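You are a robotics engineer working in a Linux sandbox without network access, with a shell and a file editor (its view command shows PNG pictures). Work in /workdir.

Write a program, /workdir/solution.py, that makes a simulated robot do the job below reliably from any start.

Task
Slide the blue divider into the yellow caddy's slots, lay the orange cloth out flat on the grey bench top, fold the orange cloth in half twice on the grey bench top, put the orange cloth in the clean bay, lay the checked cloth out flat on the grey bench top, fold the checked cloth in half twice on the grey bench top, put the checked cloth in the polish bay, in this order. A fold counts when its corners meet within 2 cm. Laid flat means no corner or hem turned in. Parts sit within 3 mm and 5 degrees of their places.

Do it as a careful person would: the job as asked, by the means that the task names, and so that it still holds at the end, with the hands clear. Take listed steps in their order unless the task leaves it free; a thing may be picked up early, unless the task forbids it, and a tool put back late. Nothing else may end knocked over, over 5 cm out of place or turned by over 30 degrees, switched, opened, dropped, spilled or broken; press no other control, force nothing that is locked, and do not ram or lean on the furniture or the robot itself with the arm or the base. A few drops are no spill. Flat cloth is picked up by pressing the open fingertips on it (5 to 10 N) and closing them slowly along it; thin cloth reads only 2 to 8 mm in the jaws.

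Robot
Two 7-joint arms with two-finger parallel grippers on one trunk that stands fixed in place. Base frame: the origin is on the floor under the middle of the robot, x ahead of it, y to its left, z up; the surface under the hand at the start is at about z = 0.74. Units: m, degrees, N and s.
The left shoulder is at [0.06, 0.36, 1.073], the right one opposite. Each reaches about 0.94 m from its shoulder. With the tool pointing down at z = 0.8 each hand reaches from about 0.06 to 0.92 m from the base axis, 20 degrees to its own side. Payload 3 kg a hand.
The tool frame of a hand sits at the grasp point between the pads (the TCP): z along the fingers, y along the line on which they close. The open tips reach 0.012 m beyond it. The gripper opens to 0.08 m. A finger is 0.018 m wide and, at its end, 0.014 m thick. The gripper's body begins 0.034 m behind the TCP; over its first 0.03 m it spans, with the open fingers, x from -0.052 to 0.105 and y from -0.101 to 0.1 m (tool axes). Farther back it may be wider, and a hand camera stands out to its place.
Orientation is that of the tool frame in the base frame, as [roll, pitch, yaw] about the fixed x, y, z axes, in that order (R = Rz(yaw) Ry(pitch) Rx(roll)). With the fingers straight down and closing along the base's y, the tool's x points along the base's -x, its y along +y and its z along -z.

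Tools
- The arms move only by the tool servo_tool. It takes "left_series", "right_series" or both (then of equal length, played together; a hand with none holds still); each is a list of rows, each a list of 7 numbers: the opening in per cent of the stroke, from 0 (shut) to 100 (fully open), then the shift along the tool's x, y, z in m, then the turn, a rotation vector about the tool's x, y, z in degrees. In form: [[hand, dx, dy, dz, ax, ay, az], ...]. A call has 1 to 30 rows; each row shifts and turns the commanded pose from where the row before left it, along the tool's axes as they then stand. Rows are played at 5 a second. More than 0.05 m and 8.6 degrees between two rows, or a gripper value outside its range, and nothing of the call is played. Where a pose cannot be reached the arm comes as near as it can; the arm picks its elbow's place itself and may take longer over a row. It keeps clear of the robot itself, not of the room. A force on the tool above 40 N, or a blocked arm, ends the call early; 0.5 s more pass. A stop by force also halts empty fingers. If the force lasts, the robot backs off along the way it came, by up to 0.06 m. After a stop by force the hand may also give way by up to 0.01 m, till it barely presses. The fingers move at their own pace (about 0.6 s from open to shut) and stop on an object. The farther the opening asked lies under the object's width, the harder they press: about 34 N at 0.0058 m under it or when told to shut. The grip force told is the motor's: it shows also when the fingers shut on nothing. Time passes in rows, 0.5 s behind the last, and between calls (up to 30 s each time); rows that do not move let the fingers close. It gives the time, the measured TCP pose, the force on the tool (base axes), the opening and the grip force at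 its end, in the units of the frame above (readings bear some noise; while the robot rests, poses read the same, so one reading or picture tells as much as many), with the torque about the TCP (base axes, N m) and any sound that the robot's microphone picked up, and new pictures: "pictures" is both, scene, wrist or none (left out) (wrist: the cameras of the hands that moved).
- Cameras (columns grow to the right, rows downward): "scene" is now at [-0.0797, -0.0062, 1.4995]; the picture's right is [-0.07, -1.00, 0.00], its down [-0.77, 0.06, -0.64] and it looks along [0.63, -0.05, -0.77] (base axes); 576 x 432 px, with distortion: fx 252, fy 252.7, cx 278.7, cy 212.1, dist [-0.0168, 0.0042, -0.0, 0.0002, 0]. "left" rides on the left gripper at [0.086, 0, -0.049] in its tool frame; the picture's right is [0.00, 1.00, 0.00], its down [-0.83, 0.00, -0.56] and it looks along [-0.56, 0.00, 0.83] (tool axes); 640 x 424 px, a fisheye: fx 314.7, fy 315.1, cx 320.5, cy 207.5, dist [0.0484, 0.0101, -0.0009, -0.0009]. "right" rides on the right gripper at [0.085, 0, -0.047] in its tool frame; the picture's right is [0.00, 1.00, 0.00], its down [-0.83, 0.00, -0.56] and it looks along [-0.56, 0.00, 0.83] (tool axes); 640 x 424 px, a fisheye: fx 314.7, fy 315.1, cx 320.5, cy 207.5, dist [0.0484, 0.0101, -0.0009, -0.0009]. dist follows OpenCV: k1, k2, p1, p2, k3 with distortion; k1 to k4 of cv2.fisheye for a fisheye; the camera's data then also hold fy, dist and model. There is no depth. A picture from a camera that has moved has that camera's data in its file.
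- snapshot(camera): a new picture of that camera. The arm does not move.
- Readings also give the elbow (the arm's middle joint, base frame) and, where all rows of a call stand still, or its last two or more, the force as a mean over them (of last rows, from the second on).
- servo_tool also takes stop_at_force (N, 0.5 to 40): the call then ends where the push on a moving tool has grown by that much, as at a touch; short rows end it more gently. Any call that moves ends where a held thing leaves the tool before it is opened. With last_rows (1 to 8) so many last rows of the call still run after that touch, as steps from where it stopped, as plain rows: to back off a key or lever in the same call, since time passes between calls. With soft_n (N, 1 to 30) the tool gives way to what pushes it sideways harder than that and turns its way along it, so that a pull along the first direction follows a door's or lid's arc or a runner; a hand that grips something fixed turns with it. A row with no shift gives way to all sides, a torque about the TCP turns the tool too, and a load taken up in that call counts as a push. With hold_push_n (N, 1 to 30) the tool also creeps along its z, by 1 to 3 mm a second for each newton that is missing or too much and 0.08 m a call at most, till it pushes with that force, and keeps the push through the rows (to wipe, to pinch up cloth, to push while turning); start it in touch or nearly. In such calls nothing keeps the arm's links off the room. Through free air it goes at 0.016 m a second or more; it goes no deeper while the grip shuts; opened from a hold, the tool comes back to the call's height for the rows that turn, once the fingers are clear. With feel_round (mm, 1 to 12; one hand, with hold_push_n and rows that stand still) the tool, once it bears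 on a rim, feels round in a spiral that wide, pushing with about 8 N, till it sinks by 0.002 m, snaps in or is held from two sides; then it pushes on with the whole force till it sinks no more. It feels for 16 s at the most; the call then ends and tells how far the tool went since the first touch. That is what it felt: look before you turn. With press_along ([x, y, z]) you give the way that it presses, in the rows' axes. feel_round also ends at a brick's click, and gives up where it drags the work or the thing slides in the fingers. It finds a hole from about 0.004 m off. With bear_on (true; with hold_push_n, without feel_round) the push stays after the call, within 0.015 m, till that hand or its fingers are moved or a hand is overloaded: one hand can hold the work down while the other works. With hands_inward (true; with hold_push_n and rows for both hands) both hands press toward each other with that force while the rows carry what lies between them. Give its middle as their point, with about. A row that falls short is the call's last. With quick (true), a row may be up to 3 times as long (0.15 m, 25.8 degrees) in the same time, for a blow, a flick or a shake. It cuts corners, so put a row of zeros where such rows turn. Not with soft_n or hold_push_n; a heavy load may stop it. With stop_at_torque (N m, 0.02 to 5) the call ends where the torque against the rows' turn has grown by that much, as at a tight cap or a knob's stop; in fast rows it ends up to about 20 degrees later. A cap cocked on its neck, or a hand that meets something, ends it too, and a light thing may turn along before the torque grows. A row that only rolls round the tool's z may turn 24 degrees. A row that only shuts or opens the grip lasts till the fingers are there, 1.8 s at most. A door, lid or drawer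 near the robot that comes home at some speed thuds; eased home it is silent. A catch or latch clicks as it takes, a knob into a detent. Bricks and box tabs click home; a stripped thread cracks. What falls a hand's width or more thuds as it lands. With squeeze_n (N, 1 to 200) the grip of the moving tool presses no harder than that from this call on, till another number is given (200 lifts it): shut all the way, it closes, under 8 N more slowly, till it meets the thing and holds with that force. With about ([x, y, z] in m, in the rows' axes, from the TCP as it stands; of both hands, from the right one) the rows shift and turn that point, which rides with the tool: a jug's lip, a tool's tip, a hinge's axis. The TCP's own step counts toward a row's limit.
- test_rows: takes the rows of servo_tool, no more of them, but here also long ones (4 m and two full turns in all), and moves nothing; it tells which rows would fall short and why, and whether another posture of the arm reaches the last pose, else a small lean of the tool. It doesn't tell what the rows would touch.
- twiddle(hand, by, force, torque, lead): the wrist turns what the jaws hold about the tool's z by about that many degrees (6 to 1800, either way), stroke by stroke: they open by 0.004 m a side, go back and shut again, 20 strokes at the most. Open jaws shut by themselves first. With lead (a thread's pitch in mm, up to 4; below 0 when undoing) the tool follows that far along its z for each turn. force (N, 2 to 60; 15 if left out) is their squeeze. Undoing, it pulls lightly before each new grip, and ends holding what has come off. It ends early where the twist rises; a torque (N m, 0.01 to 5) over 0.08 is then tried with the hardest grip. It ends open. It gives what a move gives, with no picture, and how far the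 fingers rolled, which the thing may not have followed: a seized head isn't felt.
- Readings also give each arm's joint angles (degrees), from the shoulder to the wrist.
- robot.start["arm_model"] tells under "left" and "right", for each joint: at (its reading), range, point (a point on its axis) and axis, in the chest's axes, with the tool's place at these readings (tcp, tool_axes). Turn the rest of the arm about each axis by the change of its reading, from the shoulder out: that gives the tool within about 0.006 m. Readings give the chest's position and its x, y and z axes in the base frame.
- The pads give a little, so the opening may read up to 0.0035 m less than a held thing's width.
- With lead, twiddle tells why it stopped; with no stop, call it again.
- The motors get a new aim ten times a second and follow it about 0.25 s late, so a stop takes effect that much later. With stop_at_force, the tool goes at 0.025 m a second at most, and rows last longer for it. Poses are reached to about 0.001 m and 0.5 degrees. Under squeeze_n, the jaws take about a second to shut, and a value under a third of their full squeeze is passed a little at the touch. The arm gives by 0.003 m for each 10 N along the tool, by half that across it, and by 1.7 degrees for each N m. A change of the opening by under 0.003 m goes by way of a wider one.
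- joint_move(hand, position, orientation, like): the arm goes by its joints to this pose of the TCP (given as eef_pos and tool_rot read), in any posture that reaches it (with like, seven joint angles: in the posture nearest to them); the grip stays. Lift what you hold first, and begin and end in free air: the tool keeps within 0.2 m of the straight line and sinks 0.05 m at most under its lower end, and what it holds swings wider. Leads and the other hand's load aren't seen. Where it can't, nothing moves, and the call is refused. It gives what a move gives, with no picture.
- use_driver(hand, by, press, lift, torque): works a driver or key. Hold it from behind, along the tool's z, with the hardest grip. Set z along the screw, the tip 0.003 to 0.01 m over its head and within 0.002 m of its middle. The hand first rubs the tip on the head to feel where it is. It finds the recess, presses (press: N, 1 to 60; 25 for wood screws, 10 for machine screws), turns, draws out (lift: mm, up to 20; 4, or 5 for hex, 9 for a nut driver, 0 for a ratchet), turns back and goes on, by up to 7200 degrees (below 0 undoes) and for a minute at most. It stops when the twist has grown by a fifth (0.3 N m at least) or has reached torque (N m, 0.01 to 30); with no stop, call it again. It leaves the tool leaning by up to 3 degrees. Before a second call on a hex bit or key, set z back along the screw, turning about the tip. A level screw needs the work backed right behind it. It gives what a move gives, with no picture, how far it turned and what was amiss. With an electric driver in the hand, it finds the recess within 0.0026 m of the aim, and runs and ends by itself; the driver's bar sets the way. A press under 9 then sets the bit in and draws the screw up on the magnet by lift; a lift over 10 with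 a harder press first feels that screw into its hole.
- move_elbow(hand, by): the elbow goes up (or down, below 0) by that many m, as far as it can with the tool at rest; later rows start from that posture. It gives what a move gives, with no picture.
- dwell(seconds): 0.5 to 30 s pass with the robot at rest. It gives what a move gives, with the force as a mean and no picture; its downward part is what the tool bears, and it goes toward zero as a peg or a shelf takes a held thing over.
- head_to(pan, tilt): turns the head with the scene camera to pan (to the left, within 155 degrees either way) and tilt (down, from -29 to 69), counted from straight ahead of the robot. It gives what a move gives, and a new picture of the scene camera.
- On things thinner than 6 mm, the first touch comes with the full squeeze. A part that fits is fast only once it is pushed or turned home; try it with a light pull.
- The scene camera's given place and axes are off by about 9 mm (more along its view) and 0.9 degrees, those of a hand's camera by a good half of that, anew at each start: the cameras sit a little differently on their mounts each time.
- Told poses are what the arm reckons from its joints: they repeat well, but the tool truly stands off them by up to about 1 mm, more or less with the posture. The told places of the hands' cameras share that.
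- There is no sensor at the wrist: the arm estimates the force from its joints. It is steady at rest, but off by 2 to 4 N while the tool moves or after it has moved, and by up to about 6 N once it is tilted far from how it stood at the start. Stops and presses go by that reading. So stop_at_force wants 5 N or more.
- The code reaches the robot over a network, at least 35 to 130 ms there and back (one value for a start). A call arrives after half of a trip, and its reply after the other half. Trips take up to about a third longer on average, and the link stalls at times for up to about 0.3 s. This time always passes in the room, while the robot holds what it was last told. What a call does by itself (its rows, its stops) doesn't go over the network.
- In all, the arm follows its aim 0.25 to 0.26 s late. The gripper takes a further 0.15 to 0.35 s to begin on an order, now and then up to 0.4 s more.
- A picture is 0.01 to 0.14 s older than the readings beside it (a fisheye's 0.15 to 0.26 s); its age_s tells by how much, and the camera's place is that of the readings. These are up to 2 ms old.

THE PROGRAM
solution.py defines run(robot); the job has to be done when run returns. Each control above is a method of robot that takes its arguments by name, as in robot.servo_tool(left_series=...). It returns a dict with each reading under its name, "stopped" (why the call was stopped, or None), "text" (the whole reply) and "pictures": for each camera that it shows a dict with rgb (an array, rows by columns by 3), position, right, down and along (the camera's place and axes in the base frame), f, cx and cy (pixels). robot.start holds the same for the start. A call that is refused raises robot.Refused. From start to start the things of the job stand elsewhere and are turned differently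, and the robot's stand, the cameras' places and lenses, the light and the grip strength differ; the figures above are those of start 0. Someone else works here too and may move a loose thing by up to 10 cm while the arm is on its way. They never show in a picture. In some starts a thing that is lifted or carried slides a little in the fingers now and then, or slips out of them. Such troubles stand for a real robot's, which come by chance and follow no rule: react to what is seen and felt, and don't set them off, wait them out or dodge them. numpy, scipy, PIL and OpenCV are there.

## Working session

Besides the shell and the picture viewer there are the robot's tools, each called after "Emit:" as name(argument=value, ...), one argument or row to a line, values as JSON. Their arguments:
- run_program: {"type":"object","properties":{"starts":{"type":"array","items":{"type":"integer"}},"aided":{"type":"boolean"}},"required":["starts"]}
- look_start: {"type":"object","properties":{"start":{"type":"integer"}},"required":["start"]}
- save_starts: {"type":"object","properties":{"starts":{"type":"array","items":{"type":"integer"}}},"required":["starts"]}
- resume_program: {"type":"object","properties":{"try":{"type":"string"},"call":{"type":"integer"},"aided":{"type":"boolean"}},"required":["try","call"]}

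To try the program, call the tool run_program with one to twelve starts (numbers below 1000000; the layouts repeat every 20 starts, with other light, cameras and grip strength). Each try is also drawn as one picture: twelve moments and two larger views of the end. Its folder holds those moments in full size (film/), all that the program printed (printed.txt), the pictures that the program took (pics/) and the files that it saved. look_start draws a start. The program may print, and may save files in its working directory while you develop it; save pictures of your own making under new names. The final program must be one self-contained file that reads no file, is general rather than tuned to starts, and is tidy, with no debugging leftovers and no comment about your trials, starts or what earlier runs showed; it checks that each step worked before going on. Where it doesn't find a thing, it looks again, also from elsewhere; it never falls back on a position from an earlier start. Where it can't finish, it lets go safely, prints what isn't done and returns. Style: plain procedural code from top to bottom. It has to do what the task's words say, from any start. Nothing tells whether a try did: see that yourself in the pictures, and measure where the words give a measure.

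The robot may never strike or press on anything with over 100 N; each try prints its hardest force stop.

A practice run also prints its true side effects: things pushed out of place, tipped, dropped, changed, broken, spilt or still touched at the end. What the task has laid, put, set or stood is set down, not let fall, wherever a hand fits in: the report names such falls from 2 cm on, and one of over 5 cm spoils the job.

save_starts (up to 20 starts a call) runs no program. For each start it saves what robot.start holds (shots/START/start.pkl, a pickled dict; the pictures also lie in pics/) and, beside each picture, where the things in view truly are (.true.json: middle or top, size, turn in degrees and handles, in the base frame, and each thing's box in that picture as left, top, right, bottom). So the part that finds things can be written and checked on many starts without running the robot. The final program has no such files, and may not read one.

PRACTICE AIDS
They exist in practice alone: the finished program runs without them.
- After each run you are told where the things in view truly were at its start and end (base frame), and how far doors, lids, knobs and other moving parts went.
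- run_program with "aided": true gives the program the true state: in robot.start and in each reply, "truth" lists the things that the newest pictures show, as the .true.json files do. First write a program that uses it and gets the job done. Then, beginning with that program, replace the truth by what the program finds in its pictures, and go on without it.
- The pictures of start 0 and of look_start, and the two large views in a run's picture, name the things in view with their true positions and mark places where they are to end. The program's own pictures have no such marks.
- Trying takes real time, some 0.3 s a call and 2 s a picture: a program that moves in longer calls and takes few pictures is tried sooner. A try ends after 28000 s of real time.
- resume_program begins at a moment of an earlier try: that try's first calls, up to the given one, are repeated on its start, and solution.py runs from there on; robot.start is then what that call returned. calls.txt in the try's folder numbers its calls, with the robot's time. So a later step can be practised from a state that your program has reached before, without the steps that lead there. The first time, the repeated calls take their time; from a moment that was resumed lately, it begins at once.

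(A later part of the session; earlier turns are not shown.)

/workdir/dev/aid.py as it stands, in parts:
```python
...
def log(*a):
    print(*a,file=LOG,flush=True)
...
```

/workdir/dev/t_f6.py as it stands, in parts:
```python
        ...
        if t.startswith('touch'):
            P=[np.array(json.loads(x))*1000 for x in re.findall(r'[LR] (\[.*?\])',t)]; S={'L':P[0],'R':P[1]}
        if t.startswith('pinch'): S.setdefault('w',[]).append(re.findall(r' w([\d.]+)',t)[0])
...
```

```bash
cd /workdir; sed -i "s/S={'L':P\[0\],'R':P\[1\]}/S={'L':P[0],'R':P[-1]}/" dev/t_f6.py; python3 dev/t_f6.py 045,062
```

```text
045 112 ora ['3.5', '4.4'] | gath u +136 -133 v  +7  +8 | drag u +113 -117 v  -4  -2 | clos u +107 -104 v  -3  +1 | hang 41 12.
045 112 che ['3.7', '4.8'] | gath u +136 -136 v +10  +1 | drag u +110 -121 v  -1  -8 | clos u  +99 -109 v  +1  -4 | hang 22 16.
045 113 ora ['3.8', '3.4'] | gath u +137 -137 v +11  +5 | drag u +125 -130 v -15 -14 | clos u +116 -117 v -11  -7 | hang 33 30.
045 113 ora ['3.4', '4.9'] | gath u +136 -135 v  +7 +10 | drag u +118 -119 v  -6  -3 | clos u  +98 -109 v  -1  -1 | hang 24 20.
045 114 ora ['3.3', '3.7'] | gath u +135 -136 v  +9  +8 | drag u +114 -121 v  -3  -4 | clos u +108 -105 v  -3  +2 | hang 43 24.
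045 116 ora ['5.4', '4.6'] | gath u +139 -133 v  +8  +8 | drag u +132 -122 v -22  -6 | clos u +109 -108 v  -7  -2 | hang 20 11.
045 117 ora ['3.1', '4.5'] | gath u +134 -136 v +13  +2 | drag u +109 -122 v  -1  -8 | clos u +105 -106 v  -0  -2 | hang 35 13.
045 117 che ['3.4', '3.9'] | gath u +134 -135 v +11  +6 | drag u +114 -120 v  -3  -5 | clos u +101  -96 v  +2  +5 | hang 25 26.
045 118 ora ['3.7', '4.3'] | gath u +138 -134 v  +8 +10 | drag u +116 -119 v  -4  -2 | clos u +105 -107 v  -0  -1 | hang 22 16.
045 119 ora ['3.4', '4.2'] | gath u +137 -136 v +11  +6 | drag u +125 -121 v -13  -6 | clos u +110 -107 v  -5  -1 | hang 20 13.
045 119 che ['3.3', '4.2'] | gath u +133 -133 v +10  +9 | drag u +110 -114 v  -4  -1 | clos u +103 -108 v  -3  -0 | hang 41 16.
045 121 ora ['3.4', '4.1'] | gath u +136 -134 v  +6  +8 | drag u +125 -117 v -17  -4 | clos u +109 -106 v  -8  -1 | hang 17 13.
045 121 che ['3.1', '3.8'] | gath u +139 -133 v  +5  +7 | drag u +131 -118 v -23  -5 | clos u +111 -105 v  -9  -1 | hang 30 17.
045 122 ora ['3.2', '4.0'] | gath u +138 -135 v  +7  +4 | drag u +120 -122 v -11 -11 | clos u +108 -110 v  -5  -6 | hang 26 10.
045 123 ora ['3.2', '4.0'] | gath u +138 -135 v  +8  +9 | drag u +117 -115 v  -6  +1 | clos u +109 -106 v  -3  +4 | hang 58 14.
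062 124 ora ['3.7', '4.4'] | gath u +134 -134 v  +7 +10 | drag u +114 -118 v  -6  -3 | clos u +109 -105 v  -5  +1 | hang 38 9.
062 125 ora ['2.9', '3.8'] | gath u +137 -135 v  +7  +9 | drag u +112 -121 v  -3  -3 | clos u +110 -107 v  -3  +2 | hang 27 10.
062 125 che ['3.2', '4.1'] | gath u +135 -134 v  +2  +9 | drag u +116 -121 v -11  -9 | clos u +106 -106 v  -6  -3 | hang 54 15.
062 126 ora ['6.2', '3.9'] | gath u +140 -133 v  +8  +7 | drag u +122 -120 v  -9  -8 | clos u +109 -108 v  -3  -4 | hang 19 10.
062 126 che ['3.2', '5.1'] | gath u +137 -132 v  +3 +12 | drag u +134 -121 v -28  -5 | clos u +125 -121 v -22  -6 | hang 54 11.
062 127 ora ['7.0', '4.1'] | gath u +136 -135 v +12  +6 | drag u +116 -121 v  -0  -4 | clos u +107 -108 v  +2  +1 | hang 15 9.
062 128 ora ['5.3', '3.3'] | gath u +131 -136 v  +3  +5 | drag u +124 -126 v -18 -10 | clos u +114 -116 v -13  -5 | hang 34 36.
062 129 ora ['6.7', '3.6'] | gath u +135 -135 v  +8  +7 | drag u +125 -124 v -15  -7 | clos u +107 -110 v  -9  -7 | hang 56 23.
062 129 ora ['4.0', '4.4'] | gath u +137 -134 v  +9  +7 | drag u +118 -124 v  -6  -9 | clos u +105 -108 v  -1  -2 | hang 15 14.
062 130 ora ['6.1', '3.8'] | gath u +137 -135 v +10  +5 | drag u +123 -127 v  -9 -11 | clos u +110 -108 v  -3  -2 | hang 27 11.
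062 130 che ['5.0', '4.0'] | gath u +137 -134 v  +7  +7 | drag u +117 -116 v  -7  -2 | clos u +110 -105 v  -4  +0 | hang 23 13.
062 130 che ['3.4', '3.4'] | gath u +138 -135 v  +9 +10 | drag u +125 -132 v -11 -17 | clos u +115 -115 v  -7  -8 | hang 31 21.
062 131 ora ['3.3', '3.3'] | gath u +133 -136 v +14  +9 | drag u +130 -133 v -19 -22 | clos u +123 -125 v -15 -18 | hang 54 12.
062 131 ora ['3.4', '3.7'] | gath u +138 -133 v  +6 +12 | drag u +117 -112 v  -8  +3 | clos u +106 -107 v  -4  +4 | hang 31 12.
062 132 ora ['5.7', '3.8'] | gath u +136 -135 v  +9  +6 | drag u +117 -119 v  -5  -4 | clos u +108 -106 v  -3  +0 | hang 33 9.
062 133 ora ['3.4', '4.0'] | gath u +137 -136 v  +9  +2 | drag u +121 -123 v  -9 -12 | clos u +110 -108 v  -5  -7 | hang 16 14.
062 133 che ['3.4', '3.8'] | gath u +138 -137 v  +9  +2 | drag u +131 -132 v -24 -23 | clos u +110 -133 v -11 -25 | hang 51 62.
062 133 che ['3.6', '4.8'] | gath u +137 -136 v +11  +3 | drag u +126 -130 v -17 -17 | clos u +109 -118 v  -8 -14 | hang 48 47.
062 134 ora ['3.6', '4.8'] | gath u +136 -136 v  +7  +5 | drag u +121 -126 v -13 -10 | clos u +109 -107 v  -7  -3 | hang 38 13.
062 134 che ['3.6', '4.0'] | gath u +138 -134 v  +7  +8 | drag u +116 -113 v  -3  +1 | clos u +107 -106 v  -1  +1 | hang 22 12.
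062 135 ora ['3.0', '3.7'] | gath u +137 -137 v +11  +6 | drag u +131 -128 v -21 -13 | clos u +124 -116 v -17  -8 | hang 29 17.
```

```bash
cd /workdir; cat dev/t_f5.py | head -40; grep -n "" runs/062_start133/calls.txt | sed -n '254,266p' | cut -c1-200; ls runs/062_start133/pics | sed -n '1,400p' | grep png | tr '\n' ' '
```

```text
# fold 2: hang lengths against the result, with wrist crops (gathered, dragged, closed, hang)
import sys,re,glob,json,cv2,numpy as np
def C(l): return np.array(json.loads(re.search(r'(\[\[.*?\]\])',l).group(1)),float)
rows=[]
for f in sorted(glob.glob('/workdir/runs/%s_start*/log.txt'%sys.argv[1])):
    d=f[:-8]; L=open(f).read().split('\n'); st=d[-3:]
    calls=[l.split() for l in open(d+'/calls.txt')]; snaps=[int(c[0]) for c in calls if 'snapshot' in c]
    pics=sorted(p for p in glob.glob(d+'/pics/*.png') if not p.split('/')[-1].startswith('000'))
    mode=False
    for i,l in enumerate(L):
        if l.startswith('FOLD_'): mode='SECOND' in l; ev={}
        if not mode: continue
        if l.strip().startswith('seen'): last=C(l)
        if l.startswith('touch'): ev={'strip':last}
        for tag in ('gathered','dragged','closed','hang'):
            if l.strip().startswith(tag+' ') and '[[' in l:
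                ev[tag]=(int(re.search(r'#(\d+)',L[i-1]).group(1))+1,re.findall(r' w([\d.]+)',L[i-1]),C(l),L[i-1])
        if l.startswith('FOLDED') and 'hang' in ev:
            c=ev['strip']; far=np.argsort(-c[:,0])[:2]; near=np.argsort(-c[:,0])[2:]; top=lambda ix:ix[np.argsort(-c[ix,2])]
            far,near=top(far),top(near); o=[near[0],near[1],far[1],far[0]]
            z=float(re.search(r'L \[[^,]*,[^,]*,([^\]]*)',ev['hang'][3]).group(1))*1000
            mx=float(re.search(r'PAIRS \[(.*)\]',l).group(1).split()[-1]); e=last[o]
            print(st,'R',ev['gathered'][1],'L',ev['closed'][1],'hang',np.round(z-ev['hang'][2][o,2]),'u',np.round(np.median(e[:,0])-e[:,0]),'max',mx)
            T=[]
            for tag in ('dragged','closed','hang'):
                im=cv2.imread(pics[snaps.index(ev[tag][0])]); im=np.clip(im*(115/np.median(im)),0,255).astype(np.uint8)
                im=cv2.resize(im[235:375,240:400][::-1,::-1],None,fx=1.6,fy=1.6,interpolation=cv2.INTER_CUBIC); cv2.putText(im,'%s %d'%(st,mx),(5,215),0,0.6,(255,255,255),2); T.append(im)
            rows.append((mx,np.hstack(T))); ev={}; mode=False
rows=[r for _,r in sorted(rows,key=lambda r:-r[0])]
lo,hi=map(int,sys.argv[2:4]); rows=rows[lo:hi]
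if len(rows)%2: rows.append(rows[0]*0)
cv2.imwrite('/workdir/view/m.png',np.vstack([np.hstack(rows[i:i+2]) for i in range(0,len(rows),2)]))
254:254 607.9 s servo_tool
255:255 609.2 s servo_tool
256:256 613.3 s servo_tool
257:257 613.3 s snapshot
258:258 615.3 s servo_tool
259:259 615.4 s snapshot
260:260 619.7 s servo_tool
261:261 619.8 s snapshot
262:262 621.7 s servo_tool
263:263 621.8 s snapshot
264:264 625.0 s servo_tool
265:265 627.6 s servo_tool
266:266 628.8 s servo_tool
000_left.png 000_right.png 000_scene.png 002_left.png 003_right.png 006_left.png 007_right.png 009_left.png 010_right.png 015_left.png 018_left.png 020_left.png 025_left.png 027_left.png 030_left.png 031_left.png 033_left.png 035_left.png 040_left.png 047_left.png 049_right.png 063_right.png 068_right.png 070_right.png 091_right.png 106_right.png 122_right.png 129_right.png 134_left.png 145_right.png 150_left.png 152_left.png 155_left.png 157_left.png 163_right.png 166_left.png 175_left.png 181_left.png 186_left.png 188_right.png 200_right.png 216_right.png 230_right.png 244_right.png 251_right.png 257_right.png 274_right.png 280_right.png 285_left.png 294_right.png 299_left.png 302_left.png 304_left.png 306_left.png 312_right.png 314_right.png 325_right.png 338_right.png 351_right.png 367_right.png 373_right.png 380_right.png 393_right.png 400_right.png 404_left.png 413_right.png 419_left.png 421_left.png 423_left.png 425_left.png 431_right.png 433_right.png 
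```

```bash
cd /workdir; python3 dev/t_f5.py 062 0 12 >/dev/null
```

```text
Traceback (most recent call last):
  File "/workdir/dev/t_f5.py", line 14, in <module>
    if l.startswith('touch'): ev={'strip':last}
                                          ^^^^
NameError: name 'last' is not defined. Did you mean: 'list'?
```

View /workdir/view/m.png

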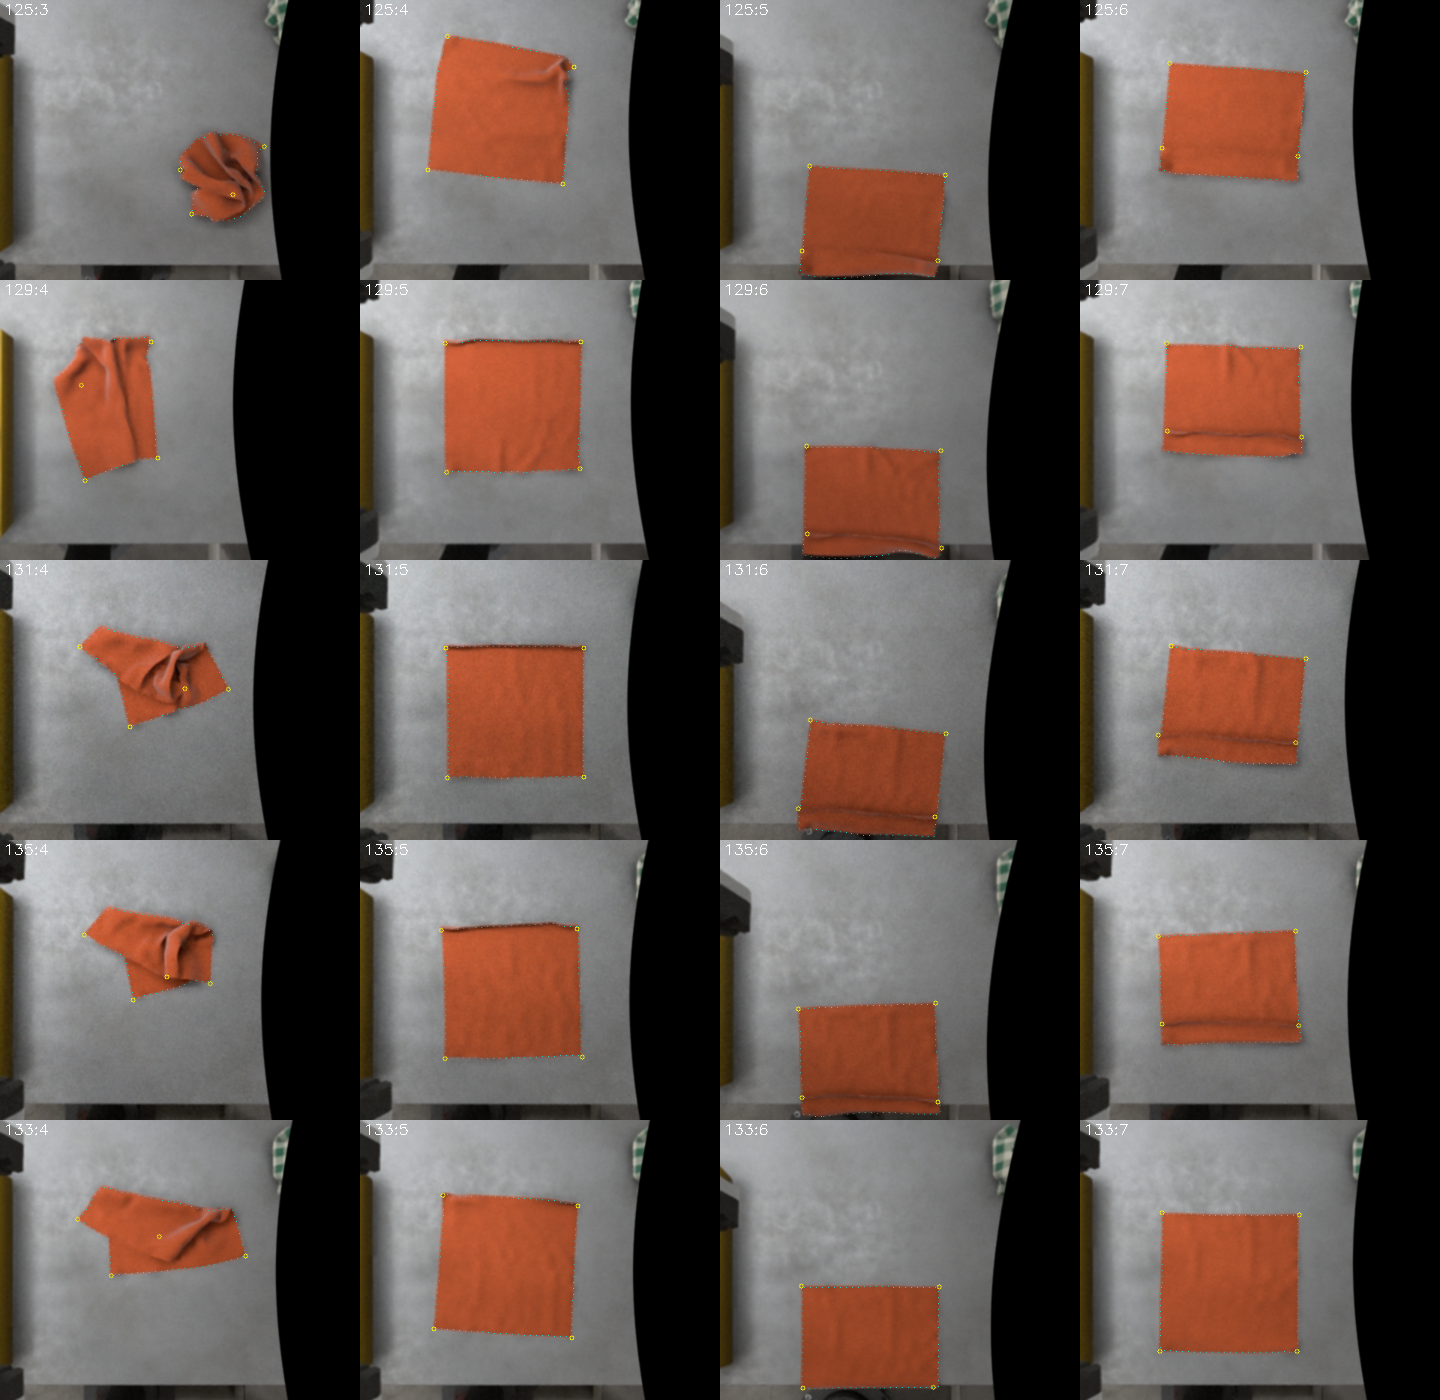

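```bash
cd /workdir; sed -i "s/ev={'strip':last}/ev={'strip':last}/; s/^        if not mode: continue/        if l.strip().startswith('seen'): last=C(l)\n        if not mode: continue/" dev/t_f5.py; python3 dev/t_f5.py 062 0 12 | head -30
```

```text
124 R ['3.7'] L ['4.4'] hang [120. 124. 126. 116.] u [ 0.  4.  0. -4.] max 9.0
125 R ['2.9'] L ['3.8'] hang [123. 127. 125. 120.] u [-2.  2.  2. -6.] max 10.0
125 R ['3.2'] L ['4.1'] hang [119. 126. 121. 116.] u [ 0.  4. -0. -2.] max 15.0
126 R ['6.2'] L ['3.9'] hang [122. 126. 128. 124.] u [-1.  2.  1. -4.] max 10.0
126 R ['3.2'] L ['5.1'] hang [135. 134. 136. 127.] u [ 0.  3.  0. -3.] max 11.0
127 R ['7.0'] L ['4.1'] hang [122. 129. 119. 126.] u [-3.  4. -3.  3.] max 9.0
128 R ['5.3'] L ['3.3'] hang [124. 144. 141. 112.] u [ -6.  13.   6. -20.] max 36.0
129 R ['6.7'] L ['3.6'] hang [124. 136. 135. 108.] u [ -6.   6.   6. -15.] max 23.0
129 R ['4.0'] L ['4.4'] hang [121. 125. 125. 122.] u [ 0.  2. -0. -4.] max 14.0
130 R ['6.1'] L ['3.8'] hang [120. 132. 128. 122.] u [-2.  4.  2. -4.] max 11.0
130 R ['5.0'] L ['4.0'] hang [119. 127. 127. 117.] u [-3.  5.  3. -3.] max 13.0
130 R ['3.4'] L ['3.4'] hang [120. 133. 137. 115.] u [ -8.   8.   8. -10.] max 21.0
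131 R ['3.3'] L ['3.3'] hang [131. 142. 137. 134.] u [-2.  4.  2. -8.] max 12.0
131 R ['3.4'] L ['3.7'] hang [119. 126. 127. 122.] u [-3.  3.  4. -6.] max 12.0
132 R ['5.7'] L ['3.8'] hang [123. 125. 128. 120.] u [ 0.  2.  0. -6.] max 9.0
133 R ['3.4'] L ['4.0'] hang [119. 130. 127. 116.] u [-1.  6.  1. -5.] max 14.0
133 R ['3.4'] L ['3.8'] hang [138. 151. 119. 125.] u [ 10.  26. -15. -10.] max 62.0
133 R ['3.6'] L ['4.8'] hang [110. 152. 120. 123.] u [-2. 34. -2.  2.] max 47.0
134 R ['3.6'] L ['4.8'] hang [123. 128. 128. 113.] u [-0.  4.  0. -8.] max 13.0
134 R ['3.6'] L ['4.0'] hang [122. 126. 129. 120.] u [-2.  3.  2. -3.] max 12.0
135 R ['3.0'] L ['3.7'] hang [124. 138. 135. 134.] u [-11.   6.   2.  -2.] max 17.0
```

View /workdir/view/m.png

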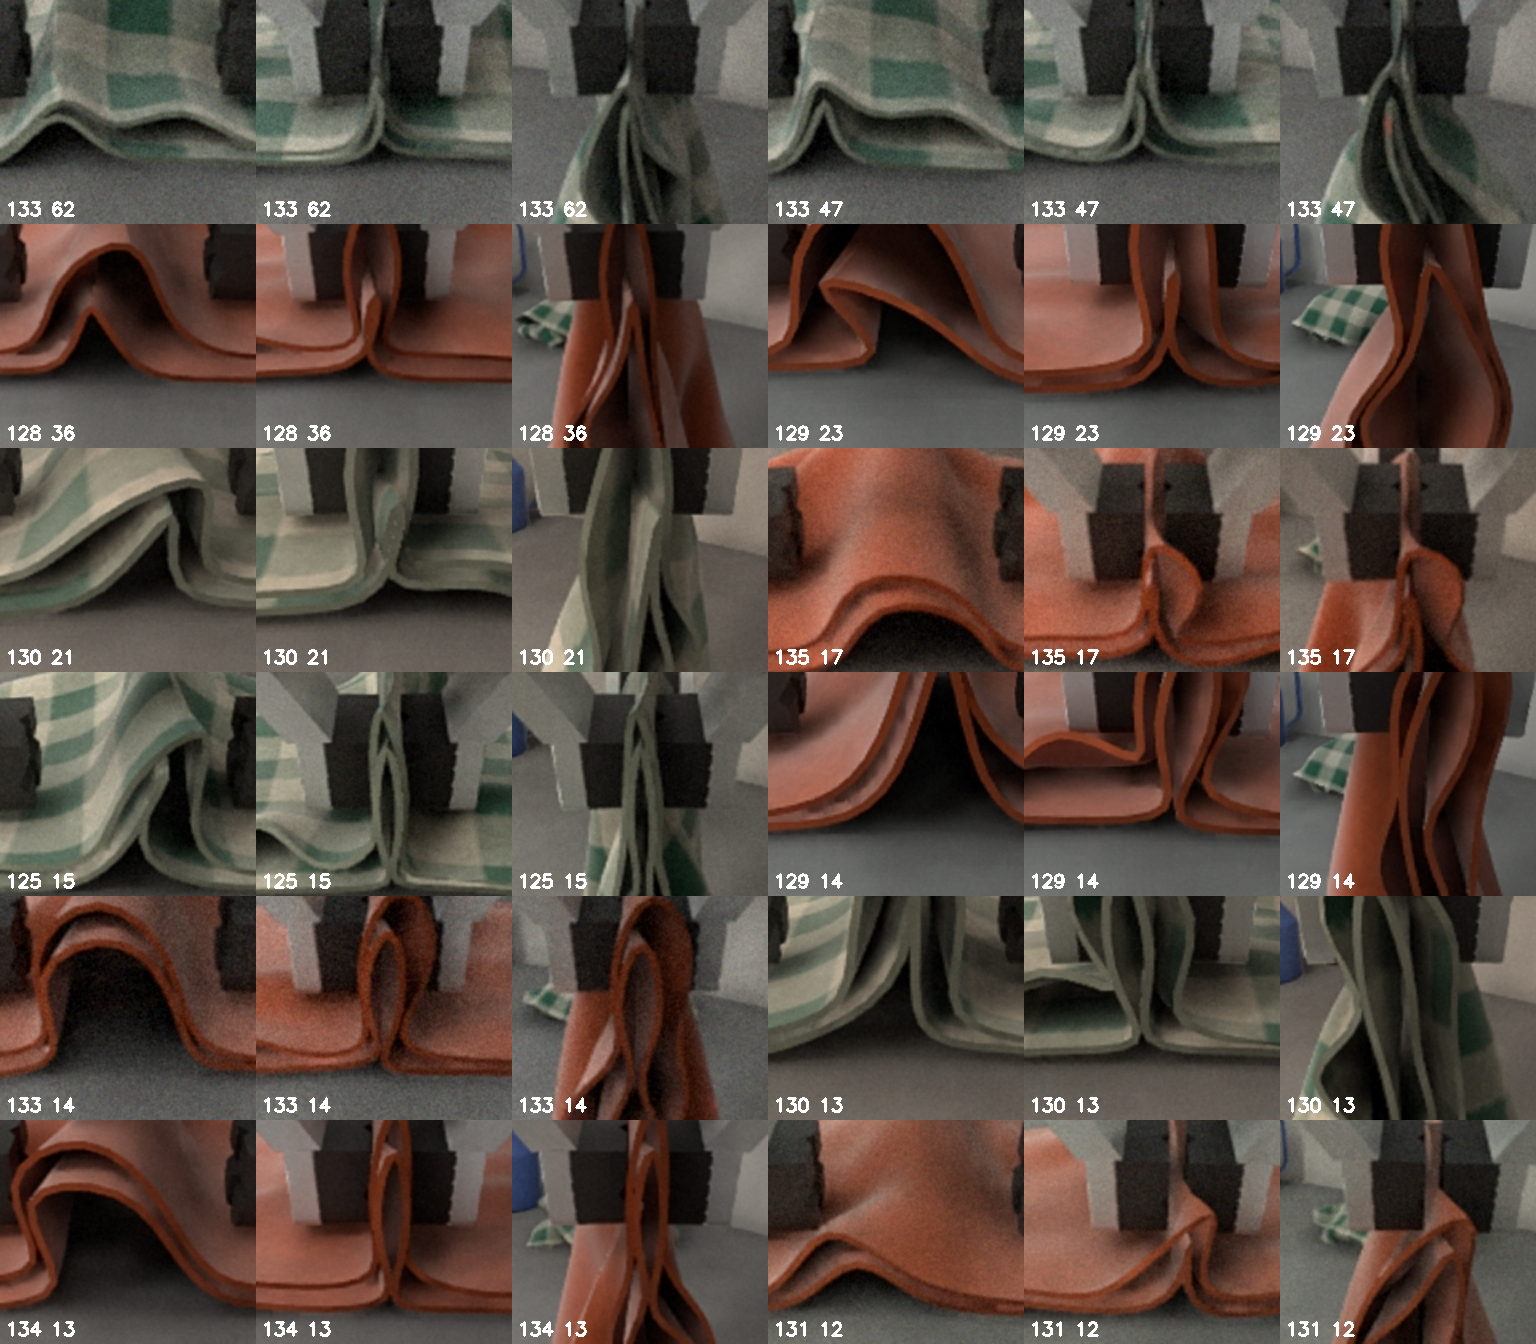

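```bash
cd /workdir; cat > dev/t_st2.py <<'E'
import sys,re,glob,json,cv2,numpy as np
def C(l): return np.array(json.loads(re.search(r'(\[\[.*?\]\])',l).group(1)),float)
rows=[]
for f in sorted(glob.glob('/workdir/runs/%s_start*/log.txt'%sys.argv[1])):
    d=f[:-8]; L=open(f).read().split('\n'); st=d[-3:]
    calls=[l.split() for l in open(d+'/calls.txt')]; snaps=[int(c[0]) for c in calls if 'snapshot' in c]
    pics=sorted(p for p in glob.glob(d+'/pics/*.png') if not p.split('/')[-1].startswith('000'))
    for i,l in enumerate(L):
        if l.startswith('in bay'): n=int(re.search(r'#(\d+)',l).group(1))
        if l.startswith('STOWED'):
            k=[j for j,s in enumerate(snaps) if s>n][0]; mx=float(re.search(r'PAIRS \[(.*)\]',l).group(1).split()[-1]); T=[]
            im=cv2.imread(pics[k]); im=np.clip(im*(115/np.median(im)),0,255).astype(np.uint8)
            a=cv2.resize(im[70:280,215:425],(380,380),interpolation=cv2.INTER_CUBIC); cv2.putText(a,'%s %d'%(st,mx),(5,20),0,0.6,(255,255,255),2)
            im=cv2.imread(pics[k-1]); im=np.clip(im*(115/np.median(im)),0,255).astype(np.uint8)
            b=cv2.resize(im[134:384,195:445][::-1,::-1],(380,380),interpolation=cv2.INTER_CUBIC)
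            rows.append((mx,np.hstack([b,a])))
rows=[r for _,r in sorted(rows,key=lambda r:-r[0])]
lo,hi=map(int,sys.argv[2:4]); rows=rows[lo:hi]
if len(rows)%2: rows.append(rows[0]*0)
cv2.imwrite('/workdir/view/m.png',np.vstack([np.hstack(rows[i:i+2]) for i in range(0,len(rows),2)]))
E
python3 dev/t_st2.py 062 0 6
```

```text
(no output)
```

View /workdir/view/m.png

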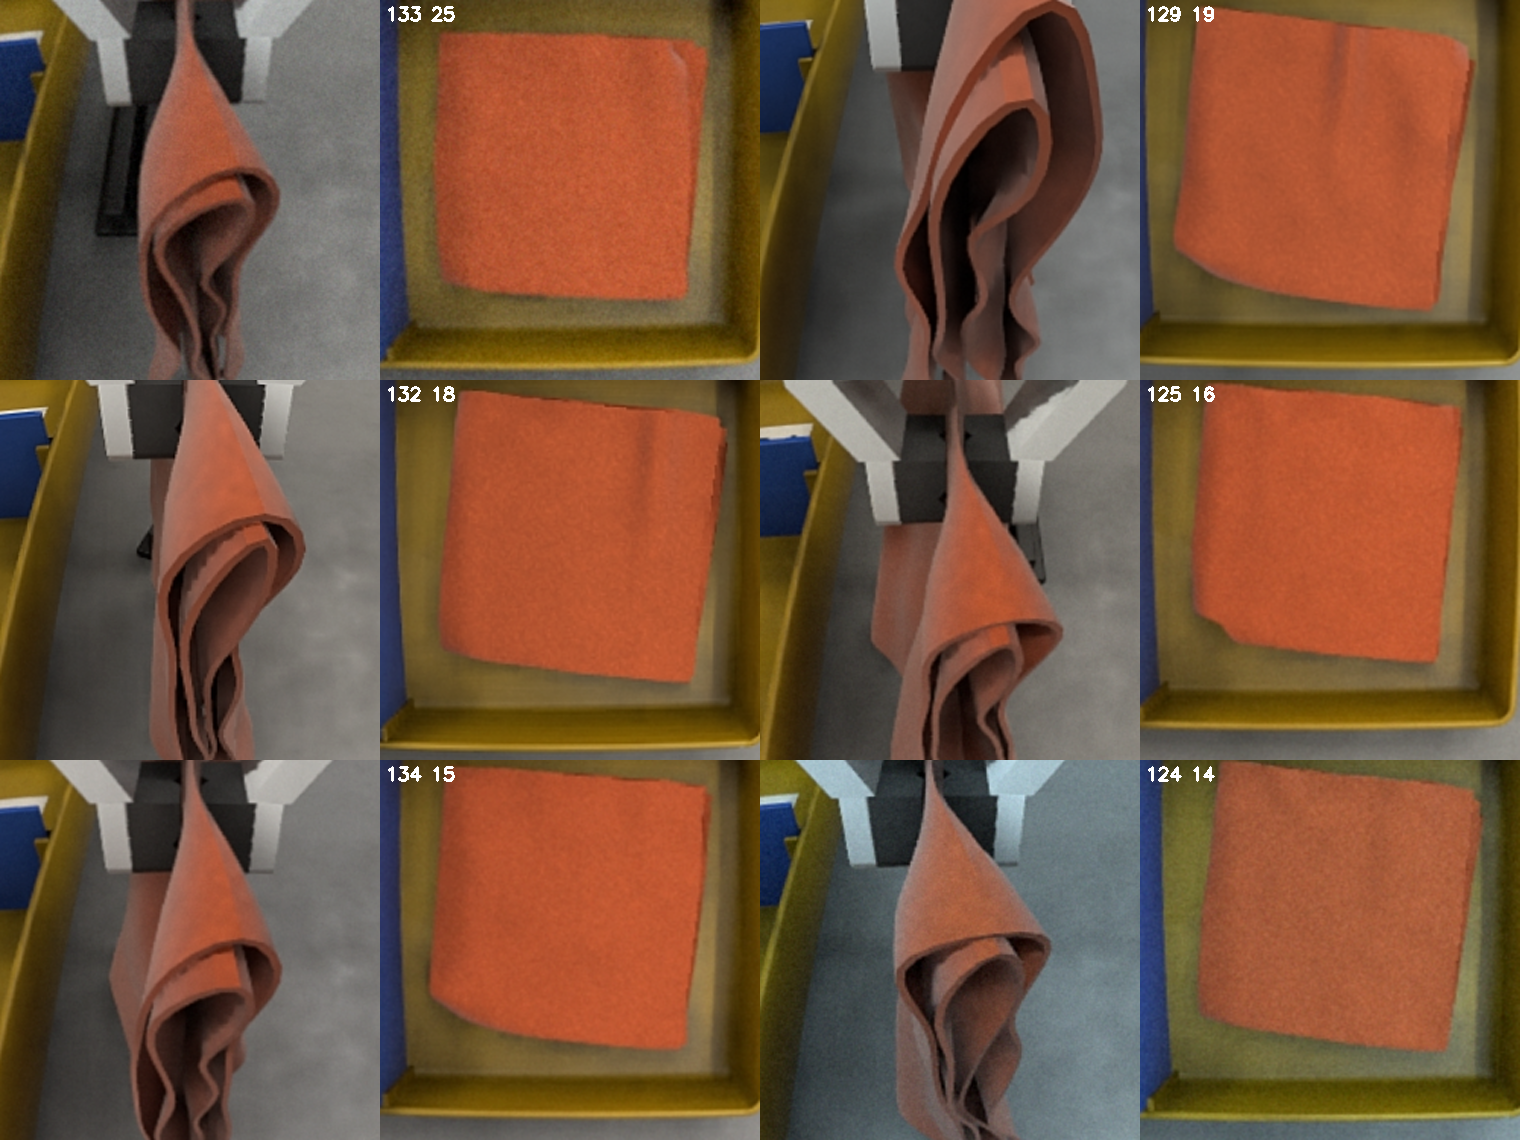

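```bash
cd /workdir; cat > dev/t_st3.py <<'E'
import sys,re,glob,json,cv2,numpy as np
def C(l): return np.array(json.loads(re.search(r'(\[\[.*?\]\])',l).group(1)),float)
def P(l,h='L'): return np.array(json.loads(re.search(h+r' (\[.*?\])',l).group(1)))*1000
for run in sys.argv[1].split(','):
 for f in sorted(glob.glob('/workdir/runs/%s_start*/log.txt'%run)):
    L=open(f).read().split('\n'); st=f[-11:-8]
    for i,l in enumerate(L):
        t=l.strip()
        if t.startswith('seen'): seen=C(l)
        if t.startswith('edge '): e=C(l); pe=P(L[i-1])
        if t.startswith('over bay'): ph=P(l); h=C(L[i+1])
        if t.startswith('in bay'): pb=P(l)
        if t.startswith('stowed '):
            c=C(l); s=1 if 'ora' in t else -1; o=np.argsort(-c[:,2]); top,bot=o[0],o[-1]
            print(st,t[7:10],'hang lat %3.0f down %3.0f dist %3.0f'%(s*(h[:,0].mean()-ph[0]),ph[2]-h[:,2].mean(),np.linalg.norm(h-ph,axis=1).mean()),'| bay lat',np.round(s*(c[o,0]-pb[0])),'back',np.round(s*(c[o,1]-pb[1])),'| skew before %+3.0f hang %+3.0f after %+3.0f'%(seen[top,1]-seen[bot,1],s*(h[top,0]-h[bot,0]),s*(c[top,0]-c[bot,0])),'hang dz %+3.0f'%(h[top,2]-h[bot,2]),'edge dist %.0f'%np.linalg.norm(e-pe,axis=1).mean())
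E
python3 dev/t_st3.py 059,061,062
```

```text
Traceback (most recent call last):
  File "/workdir/dev/t_st3.py", line 15, in <module>
    print(st,t[7:10],'hang lat %3.0f down %3.0f dist %3.0f'%(s*(h[:,0].mean()-ph[0]),ph[2]-h[:,2].mean(),np.linalg.norm(h-ph,axis=1).mean()),'| bay lat',np.round(s*(c[o,0]-pb[0])),'back',np.round(s*(c[o,1]-pb[1])),'| skew before %+3.0f hang %+3.0f after %+3.0f'%(seen[top,1]-seen[bot,1],s*(h[top,0]-h[bot,0]),s*(c[top,0]-c[bot,0])),'hang dz %+3.0f'%(h[top,2]-h[bot,2]),'edge dist %.0f'%np.linalg.norm(e-pe,axis=1).mean())
                                                                                                                                                                            ^^
NameError: name 'pb' is not defined. Did you mean: 'ph'?
```

```bash
cd /workdir; python3 dev/t_st3.py 061,062; cat dev/x32.py 2>/dev/null | head -60; ls dev/x3*.py; tail -3 runs/061_start111/solution.py; grep -n "edge \|hang\|stowed\|in bay\|over bay" runs/061_start111/log.txt | cut -c1-200
```

```text
111 ora hang lat -45 down 121 dist 130 | bay lat [-51. -57. -51. -61.] back [-96. -95. -99. -89.] | skew before  +0 hang +12 after +10 hang dz  +1 edge dist 106
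124 ora hang lat  46 down 122 dist 132 | bay lat [54. 55. 59. 61.] back [100. 102.  96.  90.] | skew before  -2 hang  -3 after  -7 hang dz  +0 edge dist 110
125 ora hang lat  48 down 123 dist 134 | bay lat [51. 58. 57. 59.] back [104. 104. 102.  94.] | skew before  -3 hang  -2 after  -8 hang dz  -4 edge dist 108
126 ora hang lat  58 down 114 dist 128 | bay lat [57. 59. 62. 60.] back [92. 95. 94. 89.] | skew before  +2 hang  +0 after  -3 hang dz  +1 edge dist 103
126 che hang lat  45 down 120 dist 129 | bay lat [46. 48. 56. 54.] back [98. 99. 97. 94.] | skew before  +2 hang  -9 after  -8 hang dz  +1 edge dist 106
127 ora hang lat  61 down 132 dist 145 | bay lat [65. 68. 67. 65.] back [114. 108. 104. 112.] | skew before  +1 hang  -2 after  +0 hang dz  -2 edge dist 112
129 ora hang lat  48 down 113 dist 123 | bay lat [47. 56. 54. 61.] back [92. 90. 88. 83.] | skew before  -3 hang -13 after -14 hang dz  -2 edge dist 104
130 ora hang lat  57 down 134 dist 146 | bay lat [62. 65. 67. 69.] back [107. 110. 109. 105.] | skew before  -3 hang  -9 after  -7 hang dz  +1 edge dist 111
132 ora hang lat  53 down 121 dist 133 | bay lat [55. 61. 65. 66.] back [102. 102.  98.  90.] | skew before  -2 hang  -5 after -11 hang dz  +1 edge dist 109
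133 ora hang lat  45 down 121 dist 130 | bay lat [36. 50. 58. 60.] back [ 98. 103.  99.  92.] | skew before -11 hang -16 after -24 hang dz  +1 edge dist 106
134 ora hang lat  48 down 124 dist 133 | bay lat [51. 54. 57. 57.] back [101. 103.  99.  91.] | skew before  +2 hang  -3 after  -6 hang dz  -4 edge dist 105
135 ora hang lat  48 down 123 dist 132 | bay lat [56. 58. 57. 57.] back [87. 96. 96. 92.] | skew before +10 hang  -1 after  -1 hang dz  +9 edge dist 109
def finish(name,along,length,tilt):
    middle=BAY; along_,sense=middle+0.016+(0.043-along),-1; radius=length-OVER.get("lap",0.035)
    def over(across,height,roll=0.0): return above(in_caddy(along_,sense*across),height,W["caddy"][2]-180,tilt,roll)
    p=pose("left"); move({"left":[above(p[:2],length+0.03,p[3],tilt),above(p[:2],length+0.10,p[3],tilt),over(-0.165,length+0.10),over(-0.165,CADDY[2]+radius)]},step=0.03,rest=2)
    say("over bay",["left"]); c=cl(name,"hang","left"); photo("scene"); log("DOWN",np.round(1000*(pose("left")[2]-c[:,2])),"xy",np.round(1000*(c[:,:2]-pose("left")[:2])).tolist())
    arc=[over(-0.098+radius*np.sin(a),CADDY[2]+radius*np.cos(a)) for a in (0,0.4,0.8,1.2)]
    r=OVER.get("roll",0)
    move({"left":arc},step=0.015); cl(name,"arc","left")
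    move({"left":[over(length-0.10,0.045,r),over(length-0.066,OVER.get("low",0.016),r)]},step=0.015); cl(name,"before","left")
    grip(["left"],0.035); move({"left":raised(pose("left"),0.10)},step=0.02)
    stowed(name,"clean")
def attempt(name,depth=0.032,h=0.10,lean=30,along=0.043,bite=0.024,full=True,**kw):
    outline=look_at(name); corners=measure(outline,np.full(2,CLOTH/2))[0]; log("TRY",OVER)
    d=unit(corners[3]-corners[1]); heading=bearing(d)-90; e=toward(heading)
    tip=corners[1]+((outline-corners[1])@d).min()*d; opening=0.044
    pinch({"right":(tip+(depth-opening/2)*d,heading,0.0,1.5)},opening,0.003,d)
    say("key pinch",["right"]); cl(name,"at","right")
    start=pose("right"); top=start[:2]+(h-0.015)*d
    move({"right":[above(start[:2]+0.25*h*d,0.6*h,heading,3),above(top,h,heading,6)]},step=0.02,rest=1)
    side=(CLOTH/2-along)/2**0.5; inside=(bite-TIP)/2**0.5; z=BENCH+h+depth-side-inside
    goal=np.array([*(top+(side-inside)*e),z,heading-180,lean,0]); back=goal.copy(); back[:3]-=0.06*tool_axes(goal)[:,2]
    W["opening"]["left"]=0.06
    log(travel({"left":back},height=0.08,rest=2))
    log(move({"left":goal},step=0.015,rest=1))
    gather({"left":goal},0.06,0.0,stride=0.01); say("key closed"); cl(name,"at","left")
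    length=CLOTH/2-bite; tilt=lean-45; gap=2**0.5*side-0.015
    grip(["right"],0.035); p=pose("right"); p[:3]-=0.07*tool_axes(p)[:,2]; move({"right":[p,resting("right")]})
    say("key free"); cl(name,"at","left")
    if full: finish(name,along,length,tilt)
def run(robot):
    name=resume(robot,OVER.get("res",241.4)); W["opening"].update(left=STROKE,right=STROKE); W["seen"][name]=np.array(OVER.get("seen",[0.46,-0.055]))
    attempt(name,**OVER)
dev/x30.py
dev/x31.py
dev/x32.py
dev/x33.py
    let_go(HANDS,0.03,(0.05,0,0.04)); W["seen"][name]=np.array([0.49,lane()-0.05])
    log(stow(name,OVER["bay"],as_square(name)))
OVER=dict(bay='polish')
9:    edge ora [[417, 31, 747], [424, 31, 741], [416, 29, 744], [414, 28, 745]] open 0.12 top 0.852 sides [9, 9, 2, 5]
10:over bay #20 t=308(189) | L [0.462, 0.0861, 0.8847] F[-0.9, 0.9, 0.7] w3.7 elb 0.20 [20, 8, -15, 127, 3, 45, -76]
11:    hang ora [[423, 65, 768], [411, 84, 767], [415, 82, 761], [419, 78, 759]] open 0.07 top 0.901 sides [22, 7, 6, 16]
12:in bay #22 t=313(216) | L [0.4627, 0.2917, 0.7703] F[-1.2, -2.5, 2.8] w4.2 elb 0.20 [20, 8, -15, 127, 3, 45, -76]
13:    stowed ora [[412, 196, 751], [402, 203, 745], [406, 197, 749], [412, 193, 749]] open 0.27 top 0.757 sides [14, 8, 7, 4]
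```

```bash
cd /workdir; grep -n -B4 -A3 "FOLD_SECOND orange True" runs/062_start131/log.txt | cut -c1-200 | head -12;  grep -n -B4 -A3 "FOLD_SECOND orange True" runs/062_start135/log.txt | cut -c1-200 | head -12; cat dev/mkres.py; cat dev/x33.py
```

```text
96-laid #149 t=319(645) | L [0.6553, -0.1139, 0.7614] F[-0.8, 1.4, 0.3] w2.4 | R [0.4604, -0.2489, 0.7618] F[-1.9, -0.6, -0.2] w2.2 elb 0.26 [28, 22, -8, 150, 19, 9, -33]
97-look10 #153 t=325(655) elb 0.26 [44, 7, -6, 100, -18, 89, -49]
98-    seen ora [[374, -164, 742], [602, -6, 741], [604, -5, 742], [380, -165, 743]] open 0.52 top 0.751 sides [277, 2, 275, 6]
99-FOLDED True blunt 7 stray 2 quad [137. 274. 134. 279.] PAIRS [  2.   6. 273. 275. 277. 280.]
100:FOLD_SECOND orange True
101-touch #155 t=332(662) | L [0.5042, -0.1031, 0.7567] F[1.6, 0.8, 1.7] w44.9 | R [0.5612, -0.1854, 0.756] F[-0.1, -0.3, 2.7] w44.7 elb 0.27 [22, 33, -5, 123, 33, 32, -136]
102-pinch #157 t=338(679) | R [0.5625, -0.1848, 0.7559] F[-1.1, -0.9, 13.5] w3.3 elb 0.25 [16, 33, 2, 124, 26, 31, -132]
103-    gathered ora [[384, -173, 742], [604, -15, 741], [607, -16, 742], [390, -174, 743]] open 0.49 top 0.756 sides [271, 3, 268, 6]
--
188-   straighten right [41.4, 4.7, -24.9, 153.1, 5.3, 23.1, -23.2]
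189-look20 #267 t=600(1576) elb 0.25 [34, 7, 5, 100, -19, 89, -48]
190-    seen ora [[374, -163, 741], [377, -161, 743], [602, -3, 750], [601, -4, 742]] open 0.51 top 0.751 sides [4, 275, 8, 277]
90-laid #131 t=295(640) | L [0.6561, -0.1626, 0.7605] F[1.3, 0.8, 0.2] w2.3 | R [0.4629, -0.2979, 0.7617] F[-0.6, 1.9, -1.0] w2.3 elb 0.28 [17, 21, -7, 152, 2, 6, -27]
91-look10 #135 t=300(650) elb 0.28 [33, 2, 2, 106, -20, 86, -52]
92-    seen ora [[376, -214, 741], [601, -52, 744], [601, -52, 749], [379, -214, 743]] open 0.51 top 0.749 sides [277, 5, 275, 4]
93-FOLDED True blunt 5 stray 3 quad [135. 275. 135. 275.] PAIRS [  4.   5. 275. 275. 277. 277.]
94:FOLD_SECOND orange True
95-touch #137 t=307(657) | L [0.5046, -0.1521, 0.757] F[0.7, 1.6, 2.2] w43.0 | R [0.5625, -0.2339, 0.7557] F[0.5, 0.3, 0.4] w43.0 elb 0.26 [3, 32, 9, 126, 18, 29, -131]
96-pinch #139 t=312(671) | R [0.5647, -0.2338, 0.7556] F[-0.5, 1.4, 11.0] w3.0 elb 0.24 [-3, 33, 14, 126, 12, 28, -126]
97-    gathered ora [[388, -227, 741], [610, -64, 744], [610, -65, 748], [391, -226, 743]] open 0.49 top 0.756 sides [275, 4, 272, 4]
# embeds W of earlier looks (RUN:START:LOOK) so that resumed tries can go on
import sys,pickle,numpy as np,re
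out={}
for a in sys.argv[1:]:
    r,s,k,*o=a.split(':'); d='/workdir/runs/%03d_start%s/'%(int(r),s)
    D=pickle.load(open(d+'top%02d.pkl'%int(k),'rb')); w=D['W']
    D['call']+=int(o[0]) if o else 0
    t=float([l for l in open(d+'calls.txt') if l.split()[0]==str(D['call'])][0].split()[1])
    out[t]=dict(name=D['name'],front=float(w['front']),wall=float(w['wall']),caddy=w['caddy'].tolist(),mount={c:m.tolist() for c,m in w['mount'].items()},seen=((D['outline'].min(0)+D['outline'].max(0))/2).tolist(),tag=a)
    print(a,'call',D['call'],t)
open('/workdir/dev/res.py','w').write('RES=%r\n'%out+'''
import random,os
RND=random.Random(os.urandom(8))
def resume(robot):
    robot=Spy(robot); r=RES[min(RES,key=lambda t:abs(t-robot.start["clock"]))]
    W.update(robot=robot, now=robot.start, sunk={}, opening={h:float(np.clip(robot.start[h+"_grip_width"],0,STROKE)) for h in HANDS}, seen={r["name"]:np.array(r["seen"])}, chance=np.random.default_rng(RND.randrange(10**6)),
             mount={c:np.array(m) for c,m in r["mount"].items()}, divider=(np.zeros(3), np.eye(3)),front=r["front"],wall=r["wall"],caddy=np.array(r["caddy"]),name=r["name"],bay=dict(clean=BAY,polish=-BAY))
    log("RESUMED",r["tag"]); return r["name"]
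''')
def run(robot):
    name=resume(robot,241.4); W["opening"].update(left=0.0,right=0.0)
    gap=pose("left")[1]-pose("right")[1]
    carry(gap,[(0.46,lane(),0.04,33),(0.53,lane(),0.028,33)],step=0.025); say("laid")
    let_go(HANDS,0.03,(0.05,0,0.04)); W["seen"][name]=np.array([0.49,lane()-0.05])
    log(stow(name,OVER["bay"],as_square(name)))
```

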